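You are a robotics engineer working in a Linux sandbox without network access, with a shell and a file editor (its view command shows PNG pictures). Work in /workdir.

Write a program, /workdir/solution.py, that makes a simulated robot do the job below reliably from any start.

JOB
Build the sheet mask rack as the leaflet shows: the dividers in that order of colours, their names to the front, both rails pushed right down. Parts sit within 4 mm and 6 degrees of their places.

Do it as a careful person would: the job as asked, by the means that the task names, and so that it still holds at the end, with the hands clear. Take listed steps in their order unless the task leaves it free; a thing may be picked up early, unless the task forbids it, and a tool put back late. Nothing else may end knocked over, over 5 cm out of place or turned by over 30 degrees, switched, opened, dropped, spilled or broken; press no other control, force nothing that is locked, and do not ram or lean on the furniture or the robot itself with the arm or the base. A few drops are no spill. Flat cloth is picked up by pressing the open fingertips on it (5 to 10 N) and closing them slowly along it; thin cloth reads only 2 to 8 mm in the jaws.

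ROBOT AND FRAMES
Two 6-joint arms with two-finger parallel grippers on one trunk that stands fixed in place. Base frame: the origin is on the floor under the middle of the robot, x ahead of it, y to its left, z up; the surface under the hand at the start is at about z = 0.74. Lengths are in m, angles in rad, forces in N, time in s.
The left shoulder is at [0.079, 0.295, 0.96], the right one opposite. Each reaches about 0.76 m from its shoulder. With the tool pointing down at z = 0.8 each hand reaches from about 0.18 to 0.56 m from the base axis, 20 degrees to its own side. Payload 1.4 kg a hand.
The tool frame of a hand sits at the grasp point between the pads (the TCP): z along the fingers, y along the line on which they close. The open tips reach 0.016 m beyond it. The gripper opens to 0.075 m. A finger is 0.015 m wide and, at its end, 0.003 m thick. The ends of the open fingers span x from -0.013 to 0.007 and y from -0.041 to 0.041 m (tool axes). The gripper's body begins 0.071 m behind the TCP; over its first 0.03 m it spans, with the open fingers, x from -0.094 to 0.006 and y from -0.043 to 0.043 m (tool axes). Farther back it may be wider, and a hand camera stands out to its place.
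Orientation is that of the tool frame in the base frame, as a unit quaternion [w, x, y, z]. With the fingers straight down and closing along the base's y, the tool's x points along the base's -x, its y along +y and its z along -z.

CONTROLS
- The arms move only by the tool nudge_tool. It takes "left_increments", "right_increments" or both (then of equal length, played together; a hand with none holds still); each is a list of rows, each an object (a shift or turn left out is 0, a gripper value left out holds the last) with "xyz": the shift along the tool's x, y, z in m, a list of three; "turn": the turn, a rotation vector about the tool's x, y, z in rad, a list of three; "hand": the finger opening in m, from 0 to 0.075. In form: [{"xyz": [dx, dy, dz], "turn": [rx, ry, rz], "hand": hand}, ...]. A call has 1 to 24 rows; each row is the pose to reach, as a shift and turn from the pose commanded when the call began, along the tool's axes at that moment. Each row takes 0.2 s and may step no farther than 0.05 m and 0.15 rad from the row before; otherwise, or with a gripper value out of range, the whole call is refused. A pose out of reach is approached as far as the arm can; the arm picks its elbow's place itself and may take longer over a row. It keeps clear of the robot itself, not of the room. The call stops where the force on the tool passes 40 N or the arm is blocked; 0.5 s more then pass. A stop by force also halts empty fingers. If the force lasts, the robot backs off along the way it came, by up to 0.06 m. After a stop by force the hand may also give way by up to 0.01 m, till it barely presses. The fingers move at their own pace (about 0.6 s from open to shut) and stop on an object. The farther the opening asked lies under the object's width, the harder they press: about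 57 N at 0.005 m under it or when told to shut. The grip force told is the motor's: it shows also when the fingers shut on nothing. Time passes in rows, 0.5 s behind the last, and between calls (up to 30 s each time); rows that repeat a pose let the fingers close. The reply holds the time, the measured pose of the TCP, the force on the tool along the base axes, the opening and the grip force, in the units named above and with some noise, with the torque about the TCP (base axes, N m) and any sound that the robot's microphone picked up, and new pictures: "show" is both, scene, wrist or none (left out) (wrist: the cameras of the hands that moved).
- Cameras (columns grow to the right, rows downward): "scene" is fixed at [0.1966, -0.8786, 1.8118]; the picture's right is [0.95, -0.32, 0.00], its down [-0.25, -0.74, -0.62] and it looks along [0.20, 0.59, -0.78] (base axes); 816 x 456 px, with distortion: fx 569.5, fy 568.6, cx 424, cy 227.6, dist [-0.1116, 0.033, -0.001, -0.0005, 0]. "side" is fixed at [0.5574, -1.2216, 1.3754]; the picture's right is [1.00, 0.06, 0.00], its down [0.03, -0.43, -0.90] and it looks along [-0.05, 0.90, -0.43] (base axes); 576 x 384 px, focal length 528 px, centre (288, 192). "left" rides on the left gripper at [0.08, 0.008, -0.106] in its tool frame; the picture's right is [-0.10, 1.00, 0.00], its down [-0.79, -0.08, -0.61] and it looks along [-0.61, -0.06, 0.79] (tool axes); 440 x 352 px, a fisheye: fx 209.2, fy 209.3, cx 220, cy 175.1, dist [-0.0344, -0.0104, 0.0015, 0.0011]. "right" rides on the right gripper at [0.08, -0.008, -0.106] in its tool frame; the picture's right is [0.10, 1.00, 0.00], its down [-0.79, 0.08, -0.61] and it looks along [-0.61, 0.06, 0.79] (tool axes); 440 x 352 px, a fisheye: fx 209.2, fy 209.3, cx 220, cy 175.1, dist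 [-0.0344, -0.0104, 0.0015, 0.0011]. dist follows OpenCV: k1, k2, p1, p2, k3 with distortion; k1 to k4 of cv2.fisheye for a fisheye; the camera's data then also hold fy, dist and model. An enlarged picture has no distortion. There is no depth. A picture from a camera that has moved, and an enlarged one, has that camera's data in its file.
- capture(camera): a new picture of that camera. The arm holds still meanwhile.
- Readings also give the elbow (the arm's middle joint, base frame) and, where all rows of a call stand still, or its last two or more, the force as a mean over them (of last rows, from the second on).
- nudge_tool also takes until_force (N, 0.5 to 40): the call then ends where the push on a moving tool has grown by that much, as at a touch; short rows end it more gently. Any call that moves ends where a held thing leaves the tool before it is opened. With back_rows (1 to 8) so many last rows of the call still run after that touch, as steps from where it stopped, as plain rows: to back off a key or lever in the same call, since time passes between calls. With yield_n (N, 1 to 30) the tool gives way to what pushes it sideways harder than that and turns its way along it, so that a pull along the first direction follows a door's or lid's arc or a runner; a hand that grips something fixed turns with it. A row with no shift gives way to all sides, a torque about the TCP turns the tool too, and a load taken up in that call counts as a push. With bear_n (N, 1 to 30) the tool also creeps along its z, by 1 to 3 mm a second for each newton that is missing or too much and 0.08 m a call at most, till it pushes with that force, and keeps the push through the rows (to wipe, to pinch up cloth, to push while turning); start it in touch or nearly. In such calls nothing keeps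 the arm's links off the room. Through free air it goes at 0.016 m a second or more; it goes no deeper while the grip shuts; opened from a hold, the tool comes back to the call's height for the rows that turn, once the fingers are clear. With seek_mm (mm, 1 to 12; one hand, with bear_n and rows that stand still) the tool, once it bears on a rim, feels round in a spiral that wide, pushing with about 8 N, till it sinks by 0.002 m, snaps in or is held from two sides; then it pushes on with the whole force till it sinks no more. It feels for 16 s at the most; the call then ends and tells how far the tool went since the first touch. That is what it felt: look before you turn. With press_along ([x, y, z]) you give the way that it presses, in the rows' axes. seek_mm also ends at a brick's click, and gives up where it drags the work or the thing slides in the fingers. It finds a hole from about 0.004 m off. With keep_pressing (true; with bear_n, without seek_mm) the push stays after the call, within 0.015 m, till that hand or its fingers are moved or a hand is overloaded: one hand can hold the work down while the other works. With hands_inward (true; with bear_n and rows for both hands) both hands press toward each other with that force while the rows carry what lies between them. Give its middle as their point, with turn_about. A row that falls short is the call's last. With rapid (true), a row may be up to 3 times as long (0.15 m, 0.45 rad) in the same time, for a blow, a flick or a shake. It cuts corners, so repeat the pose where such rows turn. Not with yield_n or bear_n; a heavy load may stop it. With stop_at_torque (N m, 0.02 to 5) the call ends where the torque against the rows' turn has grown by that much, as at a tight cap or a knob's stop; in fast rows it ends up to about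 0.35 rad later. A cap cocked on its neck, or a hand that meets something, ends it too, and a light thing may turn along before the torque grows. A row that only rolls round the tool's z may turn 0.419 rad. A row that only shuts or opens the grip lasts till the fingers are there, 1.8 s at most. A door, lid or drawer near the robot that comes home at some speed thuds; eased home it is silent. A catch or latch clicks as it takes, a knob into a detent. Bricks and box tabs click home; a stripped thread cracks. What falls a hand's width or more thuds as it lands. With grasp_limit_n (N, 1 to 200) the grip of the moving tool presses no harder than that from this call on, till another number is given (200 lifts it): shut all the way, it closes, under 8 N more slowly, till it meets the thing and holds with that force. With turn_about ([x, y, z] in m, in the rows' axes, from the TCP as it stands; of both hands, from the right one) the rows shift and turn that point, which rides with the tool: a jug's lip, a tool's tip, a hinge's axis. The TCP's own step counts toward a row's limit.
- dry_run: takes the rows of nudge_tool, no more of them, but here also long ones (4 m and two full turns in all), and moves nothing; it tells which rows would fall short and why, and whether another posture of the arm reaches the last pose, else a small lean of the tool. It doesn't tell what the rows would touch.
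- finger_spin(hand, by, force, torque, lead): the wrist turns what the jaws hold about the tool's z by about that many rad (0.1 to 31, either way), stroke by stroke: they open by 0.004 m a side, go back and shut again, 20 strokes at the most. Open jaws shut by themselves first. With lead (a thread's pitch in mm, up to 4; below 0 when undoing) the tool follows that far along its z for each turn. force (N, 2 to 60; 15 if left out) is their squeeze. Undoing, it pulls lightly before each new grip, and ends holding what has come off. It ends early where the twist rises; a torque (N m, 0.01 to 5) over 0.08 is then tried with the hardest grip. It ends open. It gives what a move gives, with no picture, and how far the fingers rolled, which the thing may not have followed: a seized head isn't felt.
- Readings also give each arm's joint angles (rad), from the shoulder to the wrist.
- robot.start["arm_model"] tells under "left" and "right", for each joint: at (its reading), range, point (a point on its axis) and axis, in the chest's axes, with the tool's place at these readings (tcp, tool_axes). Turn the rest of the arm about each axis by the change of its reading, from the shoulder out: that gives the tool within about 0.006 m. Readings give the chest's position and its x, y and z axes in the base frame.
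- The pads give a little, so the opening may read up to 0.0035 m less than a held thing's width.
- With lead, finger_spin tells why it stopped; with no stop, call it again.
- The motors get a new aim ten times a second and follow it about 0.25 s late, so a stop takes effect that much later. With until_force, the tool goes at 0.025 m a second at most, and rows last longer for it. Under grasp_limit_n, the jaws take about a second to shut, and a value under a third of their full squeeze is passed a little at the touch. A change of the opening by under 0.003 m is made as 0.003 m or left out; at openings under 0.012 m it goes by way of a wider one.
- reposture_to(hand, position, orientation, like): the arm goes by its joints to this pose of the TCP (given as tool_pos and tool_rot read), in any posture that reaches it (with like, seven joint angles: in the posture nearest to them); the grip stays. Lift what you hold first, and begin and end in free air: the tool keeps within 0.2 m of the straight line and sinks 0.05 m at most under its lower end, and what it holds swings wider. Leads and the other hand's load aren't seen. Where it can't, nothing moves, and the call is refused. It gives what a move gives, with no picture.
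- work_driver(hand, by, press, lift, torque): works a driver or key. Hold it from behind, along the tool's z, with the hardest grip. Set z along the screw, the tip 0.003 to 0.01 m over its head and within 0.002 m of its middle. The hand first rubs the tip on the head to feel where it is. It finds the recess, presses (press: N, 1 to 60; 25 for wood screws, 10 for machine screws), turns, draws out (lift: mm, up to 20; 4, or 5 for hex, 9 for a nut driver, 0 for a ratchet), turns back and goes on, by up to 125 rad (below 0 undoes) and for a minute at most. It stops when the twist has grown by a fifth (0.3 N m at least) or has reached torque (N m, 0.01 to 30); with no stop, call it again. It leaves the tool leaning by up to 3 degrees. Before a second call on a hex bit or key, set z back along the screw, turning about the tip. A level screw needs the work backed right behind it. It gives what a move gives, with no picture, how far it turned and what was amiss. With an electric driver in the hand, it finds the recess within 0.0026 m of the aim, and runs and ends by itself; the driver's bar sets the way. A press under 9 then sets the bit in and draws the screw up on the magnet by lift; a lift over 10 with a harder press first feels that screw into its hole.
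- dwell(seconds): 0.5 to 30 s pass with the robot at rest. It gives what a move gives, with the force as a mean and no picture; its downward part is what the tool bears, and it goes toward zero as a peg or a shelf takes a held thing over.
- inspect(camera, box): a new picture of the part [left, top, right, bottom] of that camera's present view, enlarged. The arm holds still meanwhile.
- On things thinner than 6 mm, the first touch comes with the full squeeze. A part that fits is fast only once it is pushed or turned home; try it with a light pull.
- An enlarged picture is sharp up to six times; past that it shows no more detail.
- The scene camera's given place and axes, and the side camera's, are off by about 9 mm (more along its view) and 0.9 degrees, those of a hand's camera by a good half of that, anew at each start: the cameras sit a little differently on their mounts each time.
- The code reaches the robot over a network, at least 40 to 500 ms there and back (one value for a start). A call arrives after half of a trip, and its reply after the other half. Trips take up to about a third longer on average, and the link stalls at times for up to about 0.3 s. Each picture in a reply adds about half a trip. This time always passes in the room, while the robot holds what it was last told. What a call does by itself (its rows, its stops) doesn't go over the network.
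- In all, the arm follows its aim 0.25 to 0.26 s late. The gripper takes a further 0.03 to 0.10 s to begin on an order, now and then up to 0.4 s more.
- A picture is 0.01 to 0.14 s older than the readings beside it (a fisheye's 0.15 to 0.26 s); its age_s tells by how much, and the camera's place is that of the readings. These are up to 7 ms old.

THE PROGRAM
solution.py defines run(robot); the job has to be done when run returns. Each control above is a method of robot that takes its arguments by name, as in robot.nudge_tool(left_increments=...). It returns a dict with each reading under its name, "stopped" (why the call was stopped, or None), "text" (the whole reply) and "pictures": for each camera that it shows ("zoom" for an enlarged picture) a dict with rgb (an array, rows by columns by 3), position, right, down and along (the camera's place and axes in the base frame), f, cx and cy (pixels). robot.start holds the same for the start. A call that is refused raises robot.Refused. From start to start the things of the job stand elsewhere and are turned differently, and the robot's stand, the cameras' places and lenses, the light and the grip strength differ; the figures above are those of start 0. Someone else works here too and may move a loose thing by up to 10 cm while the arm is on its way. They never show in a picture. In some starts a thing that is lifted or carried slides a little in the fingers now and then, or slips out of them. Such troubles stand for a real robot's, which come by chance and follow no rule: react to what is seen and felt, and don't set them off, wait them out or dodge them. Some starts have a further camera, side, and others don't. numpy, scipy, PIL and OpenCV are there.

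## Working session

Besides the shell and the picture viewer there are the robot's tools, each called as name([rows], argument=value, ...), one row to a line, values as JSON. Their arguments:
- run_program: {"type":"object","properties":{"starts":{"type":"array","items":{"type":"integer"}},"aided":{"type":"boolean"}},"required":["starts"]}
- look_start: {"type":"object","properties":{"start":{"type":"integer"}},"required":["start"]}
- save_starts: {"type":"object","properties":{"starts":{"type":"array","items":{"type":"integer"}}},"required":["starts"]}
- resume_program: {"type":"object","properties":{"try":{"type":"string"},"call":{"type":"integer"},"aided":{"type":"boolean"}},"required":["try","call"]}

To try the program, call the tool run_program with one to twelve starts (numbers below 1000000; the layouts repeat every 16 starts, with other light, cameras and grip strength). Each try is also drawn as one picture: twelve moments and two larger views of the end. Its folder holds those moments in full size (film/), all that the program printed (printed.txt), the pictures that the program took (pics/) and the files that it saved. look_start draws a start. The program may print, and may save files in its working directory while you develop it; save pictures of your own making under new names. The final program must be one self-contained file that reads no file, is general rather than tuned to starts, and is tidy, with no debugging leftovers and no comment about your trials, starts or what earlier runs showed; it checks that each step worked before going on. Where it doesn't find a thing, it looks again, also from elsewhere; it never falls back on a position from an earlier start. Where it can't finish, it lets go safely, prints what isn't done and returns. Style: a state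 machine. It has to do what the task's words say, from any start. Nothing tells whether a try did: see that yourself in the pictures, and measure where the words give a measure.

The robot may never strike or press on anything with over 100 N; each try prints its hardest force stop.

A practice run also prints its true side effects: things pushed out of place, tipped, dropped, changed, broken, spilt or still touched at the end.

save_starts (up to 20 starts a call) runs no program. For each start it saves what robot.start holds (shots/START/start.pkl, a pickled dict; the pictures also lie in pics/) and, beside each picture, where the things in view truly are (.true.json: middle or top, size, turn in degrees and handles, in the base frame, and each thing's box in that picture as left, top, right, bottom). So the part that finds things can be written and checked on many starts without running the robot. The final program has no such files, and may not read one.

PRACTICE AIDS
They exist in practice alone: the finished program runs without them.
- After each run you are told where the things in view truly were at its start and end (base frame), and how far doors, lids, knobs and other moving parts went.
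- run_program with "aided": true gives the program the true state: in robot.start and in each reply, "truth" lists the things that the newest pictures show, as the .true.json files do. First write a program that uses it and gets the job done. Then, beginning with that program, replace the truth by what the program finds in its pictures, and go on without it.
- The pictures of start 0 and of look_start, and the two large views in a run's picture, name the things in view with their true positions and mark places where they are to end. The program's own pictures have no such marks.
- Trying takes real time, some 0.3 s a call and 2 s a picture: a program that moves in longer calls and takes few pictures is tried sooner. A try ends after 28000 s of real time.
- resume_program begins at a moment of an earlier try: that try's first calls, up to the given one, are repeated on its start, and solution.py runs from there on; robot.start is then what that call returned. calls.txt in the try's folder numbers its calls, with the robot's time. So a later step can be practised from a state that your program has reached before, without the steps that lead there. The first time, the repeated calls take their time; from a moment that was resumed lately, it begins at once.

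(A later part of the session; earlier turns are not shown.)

```bash
cd /workdir; cat src/e_cell.py
```

```text
# ---------------------------------------------------------------------------- the table's model

# The leaflet's plates from the back to the front: colour, shoulder height and place of the tab.
PLATES = (("white", 135, None), ("olive", 97, -34.5), ("cucumber", 97, 0), ("blueberry", 97, 34.5),
          ("pomegranate", 85, -34.5), ("honey", 85, 0), ("aloe", 85, 34.5))
NOTCH_FLOOR, EAR_TOP = 62 * MM, 70 * MM
RAIL_TEETH = 11 * MM
MOST_SWAY = 3.6 * DEG
RAIL_IN_TRAY = frame([-92 * MM, 0, TrayShape.FLOOR])


class Stand(Body):
    """The base or a tray; drawn is how far the robot has pulled it towards itself."""

    def __init__(self, name, shape, colour, first_look):
        super().__init__(name, shape, colour, local=frame([0.42, first_look, TABLE]))
        self.drawn, self.slots_seen_used = 0.0, set()


class Part(Body):
    """A plate or a rail, with its seat on the base."""

    def __init__(self, name, shape, colour, seat):
        super().__init__(name, shape, colour)
        self.seat = seat
        self.is_rail = colour == "wood"
        self.known = self.placed = False
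        # Finger openings to come at it and to leave it, how high it may seem to stand when it is home,
        # and where it waits above its seat.
        self.wide, self.narrow = 2 * shape.high[0] + np.array([22, 3 if self.is_rail else 5]) * MM
        self.play = (2.5 if self.is_rail else 5) * MM
        self.waiting = np.array([0, np.sign(seat[1, 3]) * 25, 45] if self.is_rail else [-25, 0, 50]) * MM

    @property
    def rest_pose(self):
        """Plates sway freely in their slots, so they count as upright."""
        return upright(self.pose) if isinstance(self.parent, Stand) else self.pose

    def lowered(self, shift, tilt, turn=0.0):
        """A rail's pose on the base: shifted to the back, outward and up, its top tilted outward."""
        outward = np.sign(self.seat[1, 3])
        pivot = frame(self.seat[:3, 3] + EZ * RAIL_TEETH)
        step = frame(np.multiply(shift, [MM, outward * MM, MM]), -EX * outward * tilt * DEG)
        return pivot @ step @ invert(pivot) @ self.seat @ frame(turn=EZ * turn)

    def reseat(self, lean=None):
        """Keeps a placed part within the play of its seat; given a lean, as the rack would stand then."""
        if self.placed:
            play = spread([1, 4, 0], 0) if self.is_rail else spread([0, 1, 0], EY * MOST_SWAY / DEG)
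            step = np.clip(difference(self.seat, self.local), -play, play)
            if lean is not None:
                step[1 if self.is_rail else 4] = -lean * NOTCH_FLOOR if self.is_rail else lean
            self.local = moved(self.seat, step)

    def slack(self):
        """How freely it may lie where it is."""
        if not isinstance(self.parent, Stand):
            return spread([0.7, 2, 2], [1.5, 0.6, 0.6])
        if self.placed:
            return spread([0.5, 1, 0], [0, 1, 0]) if self.is_rail else spread([0.3, 1, 0.3], [0.3, 1.5, 0.3])
        return spread([2, 2, 0], [0, 0, 1]) if self.is_rail else spread([0.4, 1.5, 0], [0, 2, 0.4])


class Cell:
    """What is where, and the looking that keeps it so."""

    def __init__(self, robot):
        self.robot = robot
        self.arms = {side: Arm(robot, side) for side in ("right", "left")}
        self.base = Stand("base", BaseShape(), "wood", -0.13)
        self.trays = {side: Stand(side + " tray", TrayShape(), "grey", y) for side, y in (("right", -0.40), ("left", 0.16))}
        self.stands = []
        self.plates = [Part("back plate" if tab is None else colour + " divider", plate_shape(shoulder, tab), colour,
                            frame([x, 0, BaseShape.FLOOR])) for x, (colour, shoulder, tab) in zip(BaseShape.SLOTS, PLATES)]
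        self.rails = {side: Part(side + " rail", rail_shape(), "wood",
                                 frame([0, y * MM, BaseShape.FLOOR + NOTCH_FLOOR - RAIL_TEETH], EZ * np.pi / 2))
                      for side, y in (("left", 66.5), ("right", -66.5))}
        self.parts = self.plates + list(self.rails.values())
        self.setbacks, self.random = 0, np.random.default_rng(0)

    def whims(self, count):
        """Noise for the planner's merits, so that after a setback it chooses differently."""
        return self.random.normal(0, 0.1 * min(self.setbacks, 4), count)

    def other(self, arm):
        return self.arms["left" if arm.side == "right" else "right"]

    def bodies(self):
        hands = [body for arm in self.arms.values() for body in (arm.hand, *arm.fingers)]
        return hands + self.stands + [part for part in self.parts if part.known]

    def riders(self, stand):
        return [part for part in self.parts if part.known and part.parent is stand]

    def fixtures(self, stand):
        """The stand and those of its parts that cannot be shifted on it."""
        return [stand] + [part for part in self.riders(stand) if part.placed or not part.is_rail]

    def free_slots(self, stand, among):
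        return [frame([x, 0, stand.shape.FLOOR]) for x in sorted(among)
                if all(part.is_rail or abs(part.local[0, 3] - x) > 14 * MM for part in self.riders(stand))]

    def sways(self):
        """How far each plate on the base leans to the back at the height of the rails."""
        return np.array([transform(plate.local, EZ * EAR_TOP)[0] - plate.seat[0, 3] for plate in self.plates])

    def view(self, arm, points=None):
        """A new picture from the arm's camera, enlarged round the points if there are any."""
        if points is None:
            return View(self.robot.capture(camera=arm.side)["pictures"][arm.side], arm.camera)
        pixels = np.clip(View(arm.lens, arm.camera).project(points), [85, 35], [355, 270])
        half = np.clip(np.ptp(pixels, axis=0).max() / 2 + 9, 36, 120)
        middle = np.clip((pixels.min(0) + pixels.max(0)) / 2, [80 + half, 30 + half], [360 - half, 300 - half])
        box = np.r_[middle - half, middle + half].round().astype(int).tolist()
        return View(self.robot.inspect(camera=arm.side, box=box)["pictures"]["zoom"], arm.camera)

    def share(self, views, targets):
        return support(views, self.bodies(), targets)[1]

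    def calibrate(self, arm):
        """Finds the camera's true place on the hand from the open fingers in its picture."""
        mount = arm.camera.local
        view = self.view(arm, transform(arm.pose, lattice([7], [-55, 55], [-30, 22]) * MM))
        trials = [(0.7, places_of(arm.camera))]
        for depth in (-5 * MM, 0, 5 * MM):
            arm.camera.local = mount @ frame(EZ * depth)
            for size in (4, 2):
                fit([view], [], arm.fingers, {arm.camera: spread(size, 0)})
            trials.append((support([view], [], arm.fingers)[1], places_of(arm.camera)))
        arm.calibrated = keep_best(trials) > 0.7
        return arm.calibrated

    def best_of(self, stand, poses, arm, view):
        """Fits the stand from each of the poses and keeps the best. Returns that fit's support."""
        hand, trials, targets = arm.pose, [], self.fixtures(stand)
        for pose in poses:
            arm.hand.local, stand.local = hand, pose
            fit([view], self.bodies(), targets, {arm.hand: arm.doubt(), stand: spread([6, 6, 0], [0, 0, 2])})
            seen, share = support([view], self.bodies(), targets)
            trials.append((share * min(seen / 40, 1), places_of(stand, arm.hand)))
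        return keep_best(trials)

    def locate(self, arm, stand, pinned=False):
        """Searches the table round the stand's last place for it. Pinned, it places the hand instead.

        A find counts only if the whole stand is in the picture; less is kept as a hint.
        """
        before, hand, shape = stand.local, arm.pose, stand.shape
        stand.local = frame(before[:3, 3])
        turns = np.arange(-45, 46, 3) * DEG
        view = self.view(arm)
        poses = sweep(view, stand, self.bodies(), shifted(stand.local, EZ * shape.TOP), (0.18, 0.16), turns)
        slots = np.array([frame(EX * k * (shape.SLOTS[0] - shape.SLOTS[1])) for k in (0, -1, 1, 2, 3)])
        self.best_of(stand, [*(poses[0] @ slots), *poses[1:], before], arm, view)
        view = self.view(arm, transform(stand.pose, shape.surface * [1.4, 1.15, 1]))
        self.best_of(stand, stand.local @ slots[:3], arm, view)
        share = self.best_of(stand, [stand.local], arm, view)
        whole = view.contains(view.project(transform(stand.pose, shape.surface))).mean() > 0.93
        if pinned:
            drift = stand.local @ invert(before)
        else:
            turn = Rotation.from_matrix(arm.pose[:3, :3] @ hand[:3, :3].T).as_rotvec()
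            drift = frame(arm.pose[:3, 3] * [1, 1, 0], turn * EZ) @ frame(-hand[:3, 3] * [1, 1, 0])
        arm.hand.local, stand.local = invert(drift) @ arm.pose, invert(drift) @ stand.local
        if share < 0.75 or not whole:
            arm.hand.local = hand
            if share < 0.6:
                stand.local = before
            return False
        if stand not in self.stands:
            self.stands.append(stand)
        arm.learn()
        return True

    def take_stock(self, arm, stand):
        """Finds out which of the missing plates stand in which of the stand's free slots."""
        view = self.view(arm, transform(stand.pose, lattice([-110, 115], [-100, 100], [0, 110]) * MM))
        plates, slots = [plate for plate in self.plates if not plate.known], self.free_slots(stand, stand.shape.SLOTS)
        scores, places = np.zeros((len(plates), len(slots))), {}
        for (i, plate), (j, slot) in itertools.product(enumerate(plates), enumerate(slots)):
            plate.parent, plate.local = stand, slot
            if self.colour_share([view], plate, 68 * MM) > 0.25:
                fit([view], self.bodies(), [plate], {plate: spread([1, 3, 1], [0, 2, 0.5])})
                scores[i, j] = self.colour_share([view], plate, 68 * MM) * self.share([view], [plate])
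                places[i, j] = shifted(slot, EY * plate.local[1, 3])
        found = [(i, j) for i, j in zip(*linear_sum_assignment(scores, maximize=True)) if scores[i, j] > 0.25]
        for i, j in found:
            plates[i].local, plates[i].known = places[i, j], True
        fit([view], self.bodies(), self.fixtures(stand),
            {part: part.slack() for part in self.fixtures(stand)[1:]} | {arm.hand: spread(1, 0.3)})
        self.settle([arm], [view], stand)
        for i, j in found:
            plates[i].known = self.share([view], [plates[i]]) > 0.55
            if plates[i].known:
                stand.slots_seen_used.add(slots[j][0, 3])

    def find_rail(self, arm, rail, tray):
        """Searches a tray and the table round it for a rail."""
        rail.known = False
        rail.parent, rail.local, others = tray, RAIL_IN_TRAY, self.bodies()
        top = shifted(rail.pose, EZ * rail.shape.high[2])
        for pose in sweep(self.view(arm), rail, others, top, (0.13, 0.13), np.arange(-90, 90, 3) * DEG, 5):
            in_tray = any(other.shape.distance(transform(invert(other.pose), pose[:3, 3])) < 2 * MM for other in self.trays.values())
            rail.local = invert(tray.pose) @ shifted(pose, -EZ * tray.shape.FLOOR * (not in_tray))
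            points = transform(rail.pose, rail.shape.face)
            if all(other.shape.distance(transform(invert(other.pose), points)).min() > 0 for other in others):
                view = self.view(arm, transform(rail.pose, rail.shape.surface * 1.3))
                fit([view], others, [rail], {rail: spread([3, 3, 0], [0, 0, 2])})
                rail.known = support([view], others, [rail])[1] > 0.7
                if rail.known:
                    return

    def colour_share(self, views, part, above=0.0):
        """How much of the part's face, above a height and where it is in sight, has its colour."""
        values = [0.0]
        for view in views:
            side = np.sign(transform(invert(part.pose), view.camera.pose[:3, 3])[0]) * part.shape.high[0]
            points = transform(part.pose, part.shape.face[part.shape.face[:, 2] > above] + EX * side)
            pixels = view.project(points)
            pixels = pixels[view.contains(pixels) & ~view.hidden(points, self.bodies(), part)]
            if len(pixels):
                values += list(likeness(view.sample(pixels[None]), part.colour)[0])
        return float(np.mean(values))

    def settle(self, arms, views, stand):
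        """The fine fit of hands, stand, its parts and what the hands hold, all at once."""
        parts = self.riders(stand) + [arm.load for arm in arms if arm.load]
        free = {arm.hand: spread(2, 0.5) for arm in arms}
        free.update({part: part.slack() for part in parts})
        fit(views, self.bodies(), [stand] + parts, free, rough=False)

    def place_hands(self, views, stand, unrest, by_load):
        """Fits each hand against the stand; if much stays unmatched, once more with a wider search.

        A hand that holds something goes first, so that its load can be a landmark for the other.
        """
        targets = self.fixtures(stand)
        for count, arm in enumerate(sorted(views, key=lambda arm: arm.load is None)):
            doubt = np.hypot(arm.doubt(), count * unrest / 2)
            start, trials = places_of(arm.hand, stand), []
            for freedom, handicap in ((doubt, 0), (np.hypot(doubt, spread(6, 1)), 0.04)):
                restore(start)
                fit([views[arm]], self.bodies(), targets, {arm.hand: freedom, stand: unrest * (count == 0)})
                trials.append((self.share([views[arm]], targets) - handicap, places_of(arm.hand, stand)))
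                if keep_best(trials) > 0.86:
                    break
            if by_load and arm.load:
                targets.append(arm.load)

    def look(self, arms, stand, shown=(), unrest=1.0, least=0.65):
        """Brings the hands and the stand up to date. Returns the views, or None if they don't fit."""
        focus = np.vstack([transform(body.pose, body.shape.surface) for body in (stand, *shown)])
        views = [self.view(arm, focus) for arm in arms]
        riders, holders = self.riders(stand), [arm for arm in arms if arm.load]
        loads, trials = [arm.load for arm in holders], []
        before = places_of(stand, *riders, *loads, *(arm.hand for arm in arms))
        guesses = [(lean, False) for lean in self.likely_leans(stand)]
        if len(views) > 1 and any(not load.is_rail for load in loads):
            guesses.append((None, True))
        for lean, by_load in guesses:
            restore(before)
            for part in riders:
                part.reseat(lean)
            self.place_hands(dict(zip(arms, views)), stand, unrest * spread([3, 3, 0], [0, 0, 1]), by_load)
            for load in loads:
                fit(views, self.bodies(), [load], {load: load.slack() * [1, 3, 3, 2, 1, 1]})
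            trials.append((self.share(views, self.fixtures(stand) + loads), places_of(*before)))
        keep_best(trials)
        for part in riders:
            fit(views, self.bodies(), [part], {part: part.slack() if part.is_rail else spread(0, [0, 2.5, 0])})
        self.settle(arms, views, stand)
        if len(views) > 1 and any(self.follow_slide(arm, views, spread(0, 0)) for arm in holders):
            self.settle(arms, views, stand)
        if not all(self.borne_out(view, stand, least) for view in views):
            restore(before)
            return None
        for rail in self.rails.values():
            if rail in riders and stand is not self.base:
                seen, share = support(views, self.bodies(), [rail])
                rail.known = seen < 20 or share > 0.55
        for arm in arms:
            arm.learn()
        return views

    def likely_leans(self, stand):
        """None for the plates as they were; a full rack may also have swayed as a whole."""
        if stand is not self.base or not all(plate.placed for plate in self.plates):
            return [None]
        was = np.median(self.sways()) / EAR_TOP
        return [None] + [lean for lean in (-MOST_SWAY, 0, MOST_SWAY) if abs(lean - was) > MOST_SWAY / 3]

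    def follow_slide(self, holder, views, doubt):
        """Searches the plane of the pads for a held part that is not seen in its place.

        Only a plainly better match between the pads counts. Returns whether there was one.
        """
        part, hand = holder.load, holder.pose
        share = self.share(views, [part])
        if share > 0.72:
            return False
        trials = [(max(share + 0.12, 0.75), places_of(holder.hand, part))]
        side = next(view for view in views if view.camera is not holder.camera)
        facing = np.sign(transform(invert(hand), side.camera.pose[:3, 3])[1])
        face = hand @ frame(EY * facing * part.shape.high[0], EX * np.pi / 2)
        for pose in sweep(side, part, self.bodies(), face, (0.04, 0.04), np.arange(-60, 61, 3) * DEG):
            holder.hand.local, part.local = hand, invert(hand) @ pose
            fit(views, self.bodies(), [part], {holder.hand: doubt, part: part.slack()})
            if part.shape.face_distance(transform(invert(part.local), EZ * 8 * MM)) < 6 * MM:
                trials.append((self.share(views, [part]), places_of(holder.hand, part)))
        return keep_best(trials) > trials[0][0]

    def look_at_load(self, holder):
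        """Finds what one hand holds with the other hand's camera."""
        part, watcher = holder.load, self.other(holder)
        view = self.view(watcher, transform(part.pose, part.shape.surface * 1.3))
        before, doubt = places_of(holder.hand, part), np.hypot(holder.doubt(), watcher.doubt())
        fit([view], self.bodies(), [part], {holder.hand: doubt, part: part.slack()})
        share, fitted = self.share([view], [part]), places_of(*before)
        restore(before)
        if share < 0.72 and self.follow_slide(holder, [view], doubt):
            return True
        return keep_best([(0.6, before), (share, fitted)]) > 0.6

    def borne_out(self, view, stand, least):
        """Whether the picture shows the stand where the model has it, and not a groove's step away."""
        targets = self.fixtures(stand)
        seen, share = support([view], self.bodies(), targets)
        for x in (-28, 28) if stand is self.base else ():
            with stand.imagined_at(stand.local @ frame(EX * x * MM)):
                share *= self.share([view], targets) < share + 0.03
        return seen > 25 and share > least

    def gap_under(self, views, part, berth):
        """How far a part stands above a berth at its higher end; infinite if it is not seen there."""
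        part.parent, part.local = self.base, berth
        if part.is_rail:
            part.local = shifted(berth, EX * np.median(self.sways()))
        fit(views, self.bodies(), [part], {part: spread([0.4, 0.6, 4], [2, 3, 0.3])})
        part.known = self.share(views, [part]) > 0.6
        if not part.known:
            return np.inf
        ends = lattice([0], [part.shape.low[1], part.shape.high[1]], [0])
        return transform(invert(berth) @ part.local, ends)[:, 2].max()
```

```bash
cd /workdir; cat src/f_planner.py
```

```text
# ---------------------------------------------------------------------------------- planning

PLATFORM = ([-300, -600, 0], [150, 600, 925])
FAR = 50 * MM
HAND_CORNERS = np.array([(0, 0, 50), (100, 0, -120), (-96, 0, -64)]) * MM


def clearance(cell, arm, poses, opening=None, loaded=True, ignore=(), table=True):
    """For each pose of the hand, the gap between the arm with its load and all else, up to FAR."""
    poses, gaps = np.array(poses), []
    width = arm.width if opening is None else opening
    movers = [(arm.hand.shape, np.eye(4))] + [(f.shape, frame(EY * f.shape.side * width / 2)) for f in arm.fingers]
    if arm.load and loaded:
        movers.append((arm.load.shape, arm.load.local))
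    others = [body for body in cell.bodies() if not body.rides_on(arm.hand) and body not in ignore]
    cloud = np.vstack([transform(body.rest_pose, body.shape.surface) for body in others])
    solids = [body for body in others if not isinstance(body.shape, Board)]
    other = cell.other(arm)
    rods = [] if other.hand in ignore else [(a[0], b[0], radius) for a, b, radius in other.rods(other.pose[None])]

    def room(points):
        """The distance from points to the table, the robot's platform and the other arm."""
        fixed = [points[..., 2] - TABLE, box_distance(points, *PLATFORM)] if table else []
        return np.minimum.reduce(fixed + [rod_distance(points, *rod) for rod in rods])

    for shape, local in movers:
        placed = poses @ local
        inner = transform(invert(placed), cloud)
        near = ((inner > shape.low - FAR) & (inner < shape.high + FAR)).all(-1)
        distances = np.full(near.shape, FAR)
        distances[near] = shape.distance(inner[near])
        points = transform(placed, shape.surface[::3] if isinstance(shape, Board) else shape.surface)
        gaps += [distances.min(1), room(points).min(1)]
        for body in solids:
            inner = transform(invert(body.pose), points)
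            near = ((inner > body.shape.low - FAR) & (inner < body.shape.high + FAR)).all(-1)
            distances = np.full(near.shape, FAR)
            distances[near] = body.shape.distance(inner[near])
            gaps.append(distances.min(1))
    for a, b, radius in arm.rods(poses):
        gaps.append(rod_distance(cloud[::2], a[:, None], b[:, None], radius).min(1))
        gaps.append(room(np.linspace(a, b, 4)).min(0) - radius)
    return np.minimum.reduce(gaps)


def swing(arm, a, b, spacing=18 * MM):
    """The poses from a to b when all joints turn evenly."""
    (start, end), _ = arm.solve([a, b])
    probe = transform(arm.kinematics.forward(np.linspace(start, end, 9))[0], HAND_CORNERS)
    length = np.linalg.norm(np.diff(probe, axis=0), axis=2).max(1).sum()
    return np.concatenate([arm.poses_at(np.linspace(start, end, int(length / spacing) + 2))[1:-1], [b]])


def detours(cell, arm, pose, count):
    """A few free poses round about this one, well spread."""
    inward = unit(np.r_[arm.kinematics.column - pose[:2, 3], 0])
    ways = [EZ, inward, unit(np.cross(pose[:3, 1], EZ))]
    shifts = lattice([0, 0.04, 0.08, 0.13, 0.19], [0, 0.05, 0.11], [-0.17, -0.08, 0, 0.08, 0.17]) @ ways
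    shifts = np.vstack([shifts[1:], -0.05 * pose[:3, 2], -0.1 * pose[:3, 2]])
    poses = np.array([shifted(pose, shift) for shift in shifts])
    poses = poses[arm.solve(poses)[1] > 8 * MM]
    if not len(poses):
        return []
    places = poses[:, :3, 3] - pose[:3, 3]
    merits = clearance(cell, arm, poses) - 0.15 * np.linalg.norm(places * [1, 1, 0.4], axis=1)
    chosen = []
    for _ in range(min(count, len(poses))):
        chosen.append(merits.argmax())
        merits -= 0.06 * np.exp(-(np.linalg.norm(places - places[chosen[-1]], axis=1) / 0.06) ** 2)
    return list(poses[chosen])


def stand_off(cell, arm, pose):
    """A pose near this one that is safe even before the hand has had a look."""
    poses = [pose @ frame(EZ * -back * MM) for back in (15, 35, 55)] + detours(cell, arm, pose, 3)
    gaps, reach = clearance(cell, arm, poses), arm.solve(poses)[1]
    return poses[np.argmax(np.minimum(gaps, 12 * MM + 4 * arm.doubt_at(pose)[0]) - (reach < 8 * MM))]


def route(cell, arm, goal):
    """A way to the goal that keeps well clear of everything, by a lazy search over detours."""
    least_gap = min(2 * MM, clearance(cell, arm, [arm.pose, goal]).min() - 0.5 * MM)
    least_reach = min(2 * MM, arm.solve([arm.pose])[1][0] - 1 * MM)

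    def price(poses):
        gaps = clearance(cell, arm, poses)
        if (gaps < least_gap).any() or (arm.solve(poses)[1] < least_reach).any():
            return np.inf
        return len(poses) + 3 + (30 * (1 - gaps / FAR) ** 3 + 150 * (1 - gaps / FAR) ** 12).sum()

    direct = swing(arm, arm.pose, goal)
    if price(direct) < 2 * len(direct) + 3:
        return direct
    nodes = [arm.pose, goal]
    for pose, count in ((arm.pose, 6), (goal, 6), (direct[len(direct) // 2], 4)):
        nodes += detours(cell, arm, pose, count)
    corners = transform(np.array(nodes), HAND_CORNERS)
    steps = np.linalg.norm(corners[:, None] - corners, axis=3).max(2) / (18 * MM) + 3
    costs, ways = steps * (1 - np.eye(len(nodes))), {}
    while True:
        total, before = dijkstra(costs, indices=0, return_predecessors=True)
        if total[1] == np.inf:
            return None
        legs = [(before[1], 1)]
        while legs[0][0]:
            legs.insert(0, (before[legs[0][0]], legs[0][0]))
        if all(leg in ways for leg in legs):
            return np.concatenate([ways[leg] for leg in legs])
        for a, b in legs:
            if (a, b) not in ways:
                ways[a, b] = swing(arm, nodes[a], nodes[b])
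                costs[a, b] = price(ways[a, b])


def overview(arm, place):
    """The pose within reach from which the camera best looks down on this place of the table."""
    shifts = lattice(np.arange(-0.2, 0.11, 0.02), np.arange(-0.3, 0.31, 0.03), [-0.02, 0])
    poses = np.array([tool_pose(np.r_[place[0] - 0.025, place[1], 0.98] + shift, np.pi, 0) for shift in shifts])
    able = (arm.solve(poses)[1] > 10 * MM) & (poses[:, 0, 3] > 0.26)
    return poses[np.argmin(np.linalg.norm(shifts * [1, 0.5, 2], axis=1) + ~able)]


def vantage(cell, arm, points, normal):
    """Poses from which the arm's camera sees the points on a face at a slant, the best first."""
    middle, mount = points.mean(0), invert(arm.camera.local)
    bearing = np.arctan2(normal[1], normal[0])
    poses, merits = [], []
    for turn, rise, distance, roll in lattice(range(-75, 76, 15), (28, 40, 52, 64), (0.25, 0.3, 0.36, 0.45), range(0, 360, 30)):
        eye = frame(middle, EZ * (bearing + turn * DEG)) @ frame(turn=-EY * rise * DEG) @ frame(EX * distance)
        poses.append(eye @ from_axes([0, 0, 0], EY, -EZ, -EX) @ frame(turn=EZ * roll * DEG) @ frame(turn=-EX * 22 * DEG) @ mount)
        merits.append(-((abs(turn) - 20) / 45) ** 2 - ((rise - 36) / 25) ** 2 - 4 * distance)
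    poses, merits = np.array(poses), np.array(merits)
    joints, reach = arm.solve(poses)
    merits += cell.whims(len(poses)) - 0.15 * np.abs(joints - arm.solve([arm.pose])[0]).max(1)
    order = best_few(np.where(reach > 20 * MM, merits, -np.inf), 400)
    if not len(order):
        return []
    merits[order] -= 6 * np.maximum(1 - clearance(cell, arm, poses[order]) / (40 * MM), 0)
    order = order[best_few(merits[order], 30)]
    others = [body for body in cell.bodies() if not body.rides_on(arm.hand)]
    for i in order:
        eye = (poses[i] @ arm.camera.local)[:3, 3]
        merits[i] -= 4 * np.mean(np.any([body.blocks(eye, points, 0.0) for body in others], axis=0))
    order = order[clearance(cell, arm, poses[order]) > 15 * MM]
    return list(poses[order[np.argsort(-merits[order])]])


def fingertip_poses(places):
    """Poses of the hand with its tips at each (x, y, z), for a heading and a lean in degrees."""
    return np.array([tool_pose(place[:3] * MM, *place[3:] * DEG) @ frame([-1 * MM, 0, -16 * MM]) for place in places])


@cache
def grips_for(part):
    """Places of the hand in the part's frame, and how good a hold each gives."""
    if part.is_rail:
        places = lattice([0], GROOVES[1:] + 14, [14.5], [-90, 90], [-40, -20, 0, 20])
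        return fingertip_poses(places), -0.5 * (places[:, 1] / 70) ** 2 - 0.3 * ((places[:, 4] - 20) / 40) ** 2
    places = lattice(range(-45, 46, 15), np.arange(46, 125, 10), range(-75, 31, 15), [-90, 90])
    poses = np.array([tool_pose([0, y * MM, z * MM], heading * DEG, lean * DEG) for y, z, lean, heading in places])
    slide = np.arange(0, 60) * MM
    pad = transform(poses, [0, 0, 8 * MM])[:, None]
    hold = np.minimum(*((part.shape.face_distance(pad + slide[:, None] * way) < -3 * MM).cumprod(1).sum(1)
                        for way in (EZ, -poses[:, None, :3, 2])))
    palm = transform(invert(poses), part.shape.surface)
    free = PalmShape().distance(palm).min(1) > 10 * MM
    merits = np.minimum(hold, 42) / 25 - (places[:, 0] / 70) ** 2 - 0.5 * ((places[:, 2] + 25) / 50) ** 2
    keep = free & (hold >= 18)
    return poses[keep], merits[keep]


ENOUGH_REACH = 12 * MM
HANDS_APART = 25 * MM
HANDOVER_COST, REGRIP_COST = 2, 5


def reach_at(arm, poses, backs):
    """The reach that is left at each grasp, just above it, and backed off from it."""
    return np.minimum.reduce([arm.solve(p)[1] for p in (poses, shifted(poses, EZ * 30 * MM), backs)])


def rate(cell, arm, body, place, grips, opening, leeway=0.0):
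    """How well the hand can take or leave a body at a place by each grip; minus infinity where it can't."""
    poses, backs = place @ grips, place @ body.shape.backed_off(grips)
    reach = reach_at(arm, poses, backs)
    merits = np.full(len(poses), -np.inf)
    able = reach > ENOUGH_REACH - 2.5 * leeway
    if able.any():
        other = cell.other(arm)
        ignore = [body, other.hand, *other.fingers]
        gap = np.minimum(*(clearance(cell, arm, stage[able], opening, False, ignore) for stage in (poses, backs)))
        merits[able] = np.where(gap > 1 * MM - leeway, 0, -np.inf) - 1.5 * (1 - np.minimum(gap / (9 * MM), 1)) ** 2 \
            - 1.5 * (1 - np.minimum(reach[able] / (50 * MM), 1)) ** 2
    return merits + cell.whims(len(poses))


def best_few(merits, count):
    order = np.argsort(-merits)[:count]
    return order[merits[order] > -np.inf]


def hand_gaps(grips, others):
    """The gap between two hands on one part, for each pair of their grips."""
    shapes = [(PalmShape(), np.eye(4))] + [(FingerShape(s), frame(EY * s * 8 * MM)) for s in (-1, 1)]
    cloud = np.vstack([transform(local, shape.surface) for shape, local in shapes])

    def one_way(a, b):
        points = transform(invert(a)[:, None] @ b[None], cloud)
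        return np.minimum.reduce([shape.distance(points - local[:3, 3]).min(-1) for shape, local in shapes[:2]])

    return np.minimum(one_way(grips, others), one_way(others, grips).T)


MEETING_PLACES = lattice([0.33, 0.40, 0.47], [-0.08, 0, 0.08], [0.93, 0.99], [-20, 0, 20], [-40, -20, 0], range(-45, 46, 15))
MEETING_POSES = np.array([frame(place[:3], EZ * place[3] * DEG) @ frame(turn=EY * place[4] * DEG)
                          @ frame(turn=EX * place[5] * DEG) for place in MEETING_PLACES])


def meeting(cell, part, giver, grip, take):
    """A pose of the part in which both hands can hold it with these grips, if there is one."""
    taker = cell.other(giver)
    grip_back, take_back = part.shape.backed_off(np.array([grip, take]))
    reach = np.minimum(reach_at(giver, MEETING_POSES @ grip, MEETING_POSES @ grip_back),
                       reach_at(taker, MEETING_POSES @ take, MEETING_POSES @ take_back))
    merits = np.minimum(reach, 60 * MM) / (15 * MM) - np.abs(MEETING_PLACES[:, 3:]).sum(1) / 60
    for pose in MEETING_POSES[best_few(np.where(reach > 18 * MM, merits, -np.inf), 12)]:
        gaps = []
        for arm, own, other in ((taker, [take, take_back], grip), (giver, [grip, grip_back], take)):
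            with cell.other(arm).hand.imagined_at(pose @ other):
                gaps.append(clearance(cell, arm, pose @ own, part.wide, False, [part]))
        if np.min(gaps) > HANDS_APART:
            return pose
    return None


def choose_handover(cell, part, giver, grip, taking):
    """The other hand's grip and the part's pose for a handover, given that hand's merits for its grips."""
    takes = grips_for(part)[0][best_few(taking, 150)]
    for take in takes[hand_gaps(grip[None], takes)[0] > HANDS_APART][:25] if len(takes) else ():
        place = meeting(cell, part, giver, grip, take)
        if place is not None:
            return take, place
    return None


def choose_grasp(cell, part, picking, setting, staging):
    """The best hand and grip for a pick, given how each hand rates each grip for each step.

    The same hand sets the part, or hands it over, or stands it in the front groove to grip it anew.
    """
    grips, options = grips_for(part)[0], []
    regrip = max(merits.max() for merits in setting.values()) - REGRIP_COST
    for arm in picking:
        direct, taking = picking[arm] + setting[arm], setting[cell.other(arm)]
        for merits in (direct, picking[arm] + staging[arm] + regrip):
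            options += [(merits[i], arm, i, False) for i in best_few(merits, 1)]
        if picking[arm].max() + taking.max() - HANDOVER_COST > direct.max():
            picks, takes = best_few(picking[arm], 120), best_few(taking, 100)
            after = np.where(hand_gaps(grips[picks], grips[takes]) > HANDS_APART + 10 * MM, taking[takes], -np.inf).max(1)
            options += [(picking[arm][i] + merit - HANDOVER_COST, arm, i, True) for i, merit in zip(picks, after)]
    for i in best_few(np.array([option[0] for option in options]), 150):
        _, arm, pick, handed_over = options[i]
        if not handed_over or choose_handover(cell, part, arm, grips[pick], setting[cell.other(arm)]):
            return arm, grips[pick]
    return None
```

```bash
cd /workdir; sed -n 1,290p src/g_job.py
```

```text
# ----------------------------------------------------------------------------------- the job

WIDE_OPEN = 75 * MM
LEEWAY = 3 * MM
RAIL_TILT = 14
LEANING = 2 * MM
PULLS = np.array([0, 12, 24, 35, 55, 75, 100]) * MM
MOST_OUT_OF_PLACE = 43 * MM
MOST_STEPS, MOST_NUDGES = 90, 5


class Job:
    """The state machine: each state is a method that returns the next state."""

    def __init__(self, robot):
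        self.cell, self.failures = Cell(robot), (Setback, robot.Refused, ValueError)
        self.part = self.arm = self.watcher = self.grasp = self.handover = self.berth = self.way = None
        self.pulls, self.tries, self.nudges, self.steps = {}, 0, 0, Counter()

    def run(self):
        state = self.survey
        while state:
            self.steps[self.part] += 1
            if self.steps[self.part] > MOST_STEPS:
                state = self.finish
            try:
                state = state()
            except self.failures as setback:
                print(f"{state.__name__}: {setback}")
                self.steps[self.part] += 5
                self.cell.setbacks += 1
                state = self.recover

    # Moves and looks that several states share.

    @property
    def touch(self):
        """The force that counts as a touch; it grows with each setback, lest it is only friction."""
        return 10 + 3 * min(self.cell.setbacks + self.tries, 6)

    @property
    def for_good(self):
        """Whether the part at hand is bound for its own seat."""
        return np.allclose(self.berth, self.part.seat)

    @staticmethod
    def check(arm, stopped=None):
        if arm.load and not arm.feels(arm.load):
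            raise Setback(f"the {arm.load.name} has slipped out")
        if stopped:
            raise Setback(f"the {arm.side} arm was stopped: {stopped}")

    def move(self, arm, *poses, **options):
        self.check(arm, arm.move(*poses, **options))

    def travel(self, arm, *goals):
        """Goes to the first of the goals to which there is a free way."""
        other = self.cell.other(arm)
        for attempt, goal in enumerate(goals[:3] * 2):
            if attempt == len(goals[:3]) and not other.load:
                self.park(other)
            poses = route(self.cell, arm, goal)
            if poses is not None:
                return self.move(arm, *poses)
        raise Setback(f"the {arm.side} arm has no free way")

    def park(self, arm):
        goal = tool_pose([0.31, arm.sign * 0.36, 0.98], np.pi, 0)
        poses = route(self.cell, arm, goal) if np.abs(goal - arm.pose).max() > 0.03 else None
        if poses is not None:
            self.move(arm, *poses)
        if arm is self.watcher:
            self.watcher = None

    def make_room(self, arm, poses):
        """Sends the other arm away if it stands near these poses."""
        other = self.cell.other(arm)
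        ignore = [body for body in self.cell.bodies() if not body.rides_on(other.hand)]
        if clearance(self.cell, arm, poses, ignore=ignore, table=False).min() < 0.8 * FAR:
            self.park(other)

    def find(self, arm, stand, pinned=False):
        cell = self.cell
        for shift in ((0, 0), (0, 0), (-0.07, 0.05), (0.07, -0.05), (0, 0.12), (0, -0.12), (0, 0)):
            goal = overview(arm, stand.pose[:2, 3] + shift)
            self.make_room(arm, [goal])
            self.travel(arm, goal)
            if not arm.calibrated:
                cell.calibrate(arm)
            if arm.lessons and stand in cell.stands and cell.look([arm], stand, least=0.85):
                return
            if cell.locate(arm, stand, pinned):
                return
        raise Setback(f"the {stand.name} is not to be seen")

    def look(self, arms, stand, unrest=1.0):
        shown = [self.part] if self.part and self.part.known and self.part.parent in (stand, *(arm.hand for arm in arms)) else []
        views = self.cell.look(arms, stand, shown, unrest) or self.cell.look(arms, stand, shown, 3 * unrest)
        if views is None:
            raise Setback(f"the {stand.name} is not where it was")
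        if shown and not self.part.known:
            raise Setback(f"the {self.part.name} is not where it was")
        return views

    def look_at_rack(self):
        return self.look([arm for arm in (self.watcher, self.arm) if arm], self.cell.base)

    def sees_part(self, views):
        return self.cell.share(views, [self.part]) > 0.72

    def look_from(self, arm, stand, points, side, rank=0):
        """Takes the camera to where it sees the points from that side of the stand, and looks."""
        self.park(self.cell.other(arm))
        poses = vantage(self.cell, arm, transform(stand.pose, points), stand.pose[:3, :3] @ side)
        self.travel(arm, *(poses[rank:] or poses))
        return self.look([arm], stand)

    def sight_load(self, holder):
        if not self.cell.look_at_load(holder):
            raise Setback(f"the {self.part.name} is not seen in the hand")

    def reach_for(self, arm, body, grip, opening):
        """Takes the fingers to a grip on a stand or on a part in it, with looks on the way."""
        stand, back = body.parent or body, body.shape.backed_off(grip[None])[0]
        near = shifted(grip, unit(back[:3, 3] - grip[:3, 3]) * 12 * MM)

        def entry():
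            """Clear of the body, and over its top even if it leans."""
            pose = body.rest_pose @ back
            return shifted(pose, transform(body.pose, back[:3, 3]) - pose[:3, 3])

        self.make_room(arm, [body.rest_pose @ grip, entry()])
        arm.grip(opening)
        self.travel(arm, stand_off(self.cell, arm, entry()))
        self.look([arm], stand)
        self.travel(arm, entry())
        self.look([arm], stand)
        self.move(arm, entry(), body.rest_pose @ near, pace=10 * MM, rest=3, until_force=self.touch + 2)
        self.look([arm], stand)
        self.check(arm, arm.home_in(body.rest_pose @ near, spread(0.8, 0.8)))
        self.move(arm, body.rest_pose @ grip, pace=5 * MM, rest=3, until_force=self.touch + 2)

    def let_go(self, arm, part):
        """Opens the fingers as far as there is room, and draws them off the part."""
        arm.load = None
        roomy = [opening for opening in part.narrow + np.array([4, 8]) * MM
                 if clearance(self.cell, arm, [arm.pose], opening, ignore=[part])[0] > 3 * MM]
        arm.grip(max(roomy, default=part.narrow))
        self.move(arm, part.pose @ part.shape.backed_off(invert(part.pose) @ arm.pose[None])[0], pace=10 * MM)

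    def best_grip(self, body, grips, merits, opening, leeway=0.0):
        """The hand and the grip that suit a body best where it is."""
        rated = {arm: merits(arm) + rate(self.cell, arm, body, body.rest_pose, grips, opening, leeway)
                 for arm in self.cell.arms.values()}
        arm = max(rated, key=lambda arm: rated[arm].max())
        if rated[arm].max() == -np.inf:
            raise Setback(f"neither hand can get at the {body.name}")
        return arm, grips[rated[arm].argmax()]

    def slide(self, stand, distance):
        """Hooks a finger into a stand's front and slides it that far to the back (or to the front)."""
        cell = self.cell
        opening, tilt = (0, 25 * DEG) if distance > 0 else (26 * MM, 0)
        tip = frame(stand.shape.HOOKS[int(distance > 0)], -EY * tilt) @ frame(-EX * (opening / 2 + 1.7 * MM))
        hooks = tip @ fingertip_poses(lattice([0], [0], [0], [-90, 90], [-30, -15, 0, 15, 30]))
        end = stand.pose @ frame(EX * (distance + np.sign(distance) * 20 * MM))
        arm, hook = self.best_grip(stand, hooks, lambda arm: rate(cell, arm, stand, end, hooks, opening, 30 * MM)
                                   - np.abs(hooks[:, 1, 2]), opening)
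        self.reach_for(arm, stand, hook, opening)
        start, play, lag = stand.pose, np.sign(distance) * (2 if stand is cell.base else 5) * MM, 0.0
        goal = start @ frame(EX * (distance + play)) @ hook
        for _ in range(3):
            self.move(arm, goal, pace=4 * MM)
            behind = start[:3, 0] @ (goal[:3, 3] - arm.pose[:3, 3])
            lag += behind
            if abs(behind) < 3 * MM:
                break
        stand.local = start @ frame(EX * (distance - behind))
        self.move(arm, shifted(arm.pose, -lag * start[:3, 0]), pace=8 * MM)
        self.move(arm, stand.pose @ hook @ BACK_OFF, pace=10 * MM)
        try:
            self.look([arm], stand, unrest=2)
        finally:
            stand.drawn += transform(invert(stand.pose), start[:3, 3])[0]

    def berths(self):
        """Where on the base the part at hand may go: its seat, and for a plate the free front groove."""
        front = self.cell.plates[-1].seat
        return [self.part.seat] + [front] * (not self.part.is_rail and self.part.parent is not self.cell.base)

    def releases(self, berth):
        """The poses in which the part at hand can be let go there."""
        base, part = self.cell.base.pose, self.part
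        if part.is_rail:
            return [base @ part.lowered([0, 0, 5], RAIL_TILT, turn) for turn in (0, np.pi)]
        return [base @ berth]

    def rate_setting(self, arm, grips, berth, leeway=0.0):
        return np.array([rate(self.cell, arm, self.part, pose, grips, self.part.narrow, leeway)
                         for pose in self.releases(berth)])

    def way_in(self):
        """The poses of the part from just above its seat to home, and the point that leads.

        A plate dips one corner into the groove, slides it to the groove's end and then levels out.
        A rail, tilted to keep the fingers off the plates, combs their ears into line, moves in against
        their shoulders and slides down these into the notches.
        """
        base, part = self.cell.base.pose, self.part
        if part.is_rail:
            sways = self.cell.sways() / MM
            aim = (sways.min() + sways.max()) / 2 + (0, 1.2, -1.2, 0)[self.tries]
            shifts = (aim, 6, 25), (aim, 6, 17), (aim / 2, 6, 13.5), (0, -4.5, 11.5), (0, -4, 6), (0, -1, 1)
            return [base @ part.lowered(shift, RAIL_TILT, self.way * np.pi) for shift in shifts], np.eye(4)
        corner = frame(EY * self.way * part.shape.high[1])
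        return [base @ self.berth @ corner @ frame([0, self.way * y * MM, z * MM], -EX * self.way * tilt * DEG) @ invert(corner)
                for y, z, tilt in ((-2.5, 19, 3), (-2.5, 9.5, 3), (2, 9, 3), (1, 6, 0.5), (0, -4, 0))], corner

    def stray_plate(self):
        """The plate to stand upright next, if the rack leans or its plates lean both ways."""
        cell, sways = self.cell, self.cell.sways()
        fewest = min(np.flatnonzero(sways > LEANING), np.flatnonzero(sways < -LEANING), key=len)
        if self.nudges >= MOST_NUDGES:
            return None
        if self.part is None:
            return cell.plates[-1] if abs(np.median(sways)) > LEANING else None
        return cell.plates[fewest[-1]] if len(fewest) and not any(rail.placed for rail in cell.rails.values()) else None

    # The states.

    def survey(self):
        """Each free hand finds the base and its own tray, and what is in them."""
        cell = self.cell
        for count, arm in enumerate(arm for arm in cell.arms.values() if not arm.load):
            tray, rail = cell.trays[arm.side], cell.rails[arm.side]
            arm.grip(WIDE_OPEN)
            self.find(arm, cell.base, pinned=count > 0)
            self.find(arm, tray)
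            cell.take_stock(arm, tray)
            if not rail.known:
                cell.find_rail(arm, rail, tray)
            self.park(arm)
        return self.carry if self.arm and self.arm.load else self.next_part

    def next_part(self):
        cell = self.cell
        part = next((part for part in cell.parts if not part.placed), None)
        if part is not self.part:
            cell.setbacks = self.nudges = 0
        self.part, self.watcher, self.tries = part, None, 0
        if part is None:
            return self.tidy_up
        if not part.known:
            return self.search
        if part.is_rail and part.parent is cell.base:
            return self.press
        return self.straighten if part.is_rail and self.stray_plate() else self.plan

    def search(self):
        """Looks for a missing part in the trays and on the base, from several sides."""
        cell, part = self.cell, self.part
        for rank in (0, 8, 20):
            for arm, stand in [*((arm, cell.trays[arm.side]) for arm in cell.arms.values()), (cell.arms["right"], cell.base)]:
                views = self.look_from(arm, stand, lattice(stand.shape.SLOTS, [-60 * MM, 60 * MM], [90 * MM]), -EX, rank)
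                if not part.is_rail:
                    cell.take_stock(arm, stand)
                elif stand is cell.base:
                    cell.gap_under(views, part, part.seat)
                else:
                    cell.find_rail(arm, part, stand)
                if part.known:
                    return self.next_part
        raise Setback(f"the {part.name} is not to be seen")

    def plan(self):
        """Chooses the hand and the grip for the pick, and what has to be drawn nearer first."""
        cell, part = self.cell, self.part
        stands, (grips, holds) = (part.parent, cell.base), grips_for(part)

        def nearer(stand, pull):
            return stand.imagined_at(stand.local @ frame(-EX * pull))

        @cache
        def picking(arm, pull):
            with nearer(part.parent, pull):
                return holds + rate(cell, arm, part, part.rest_pose, grips, part.wide)

        @cache
```

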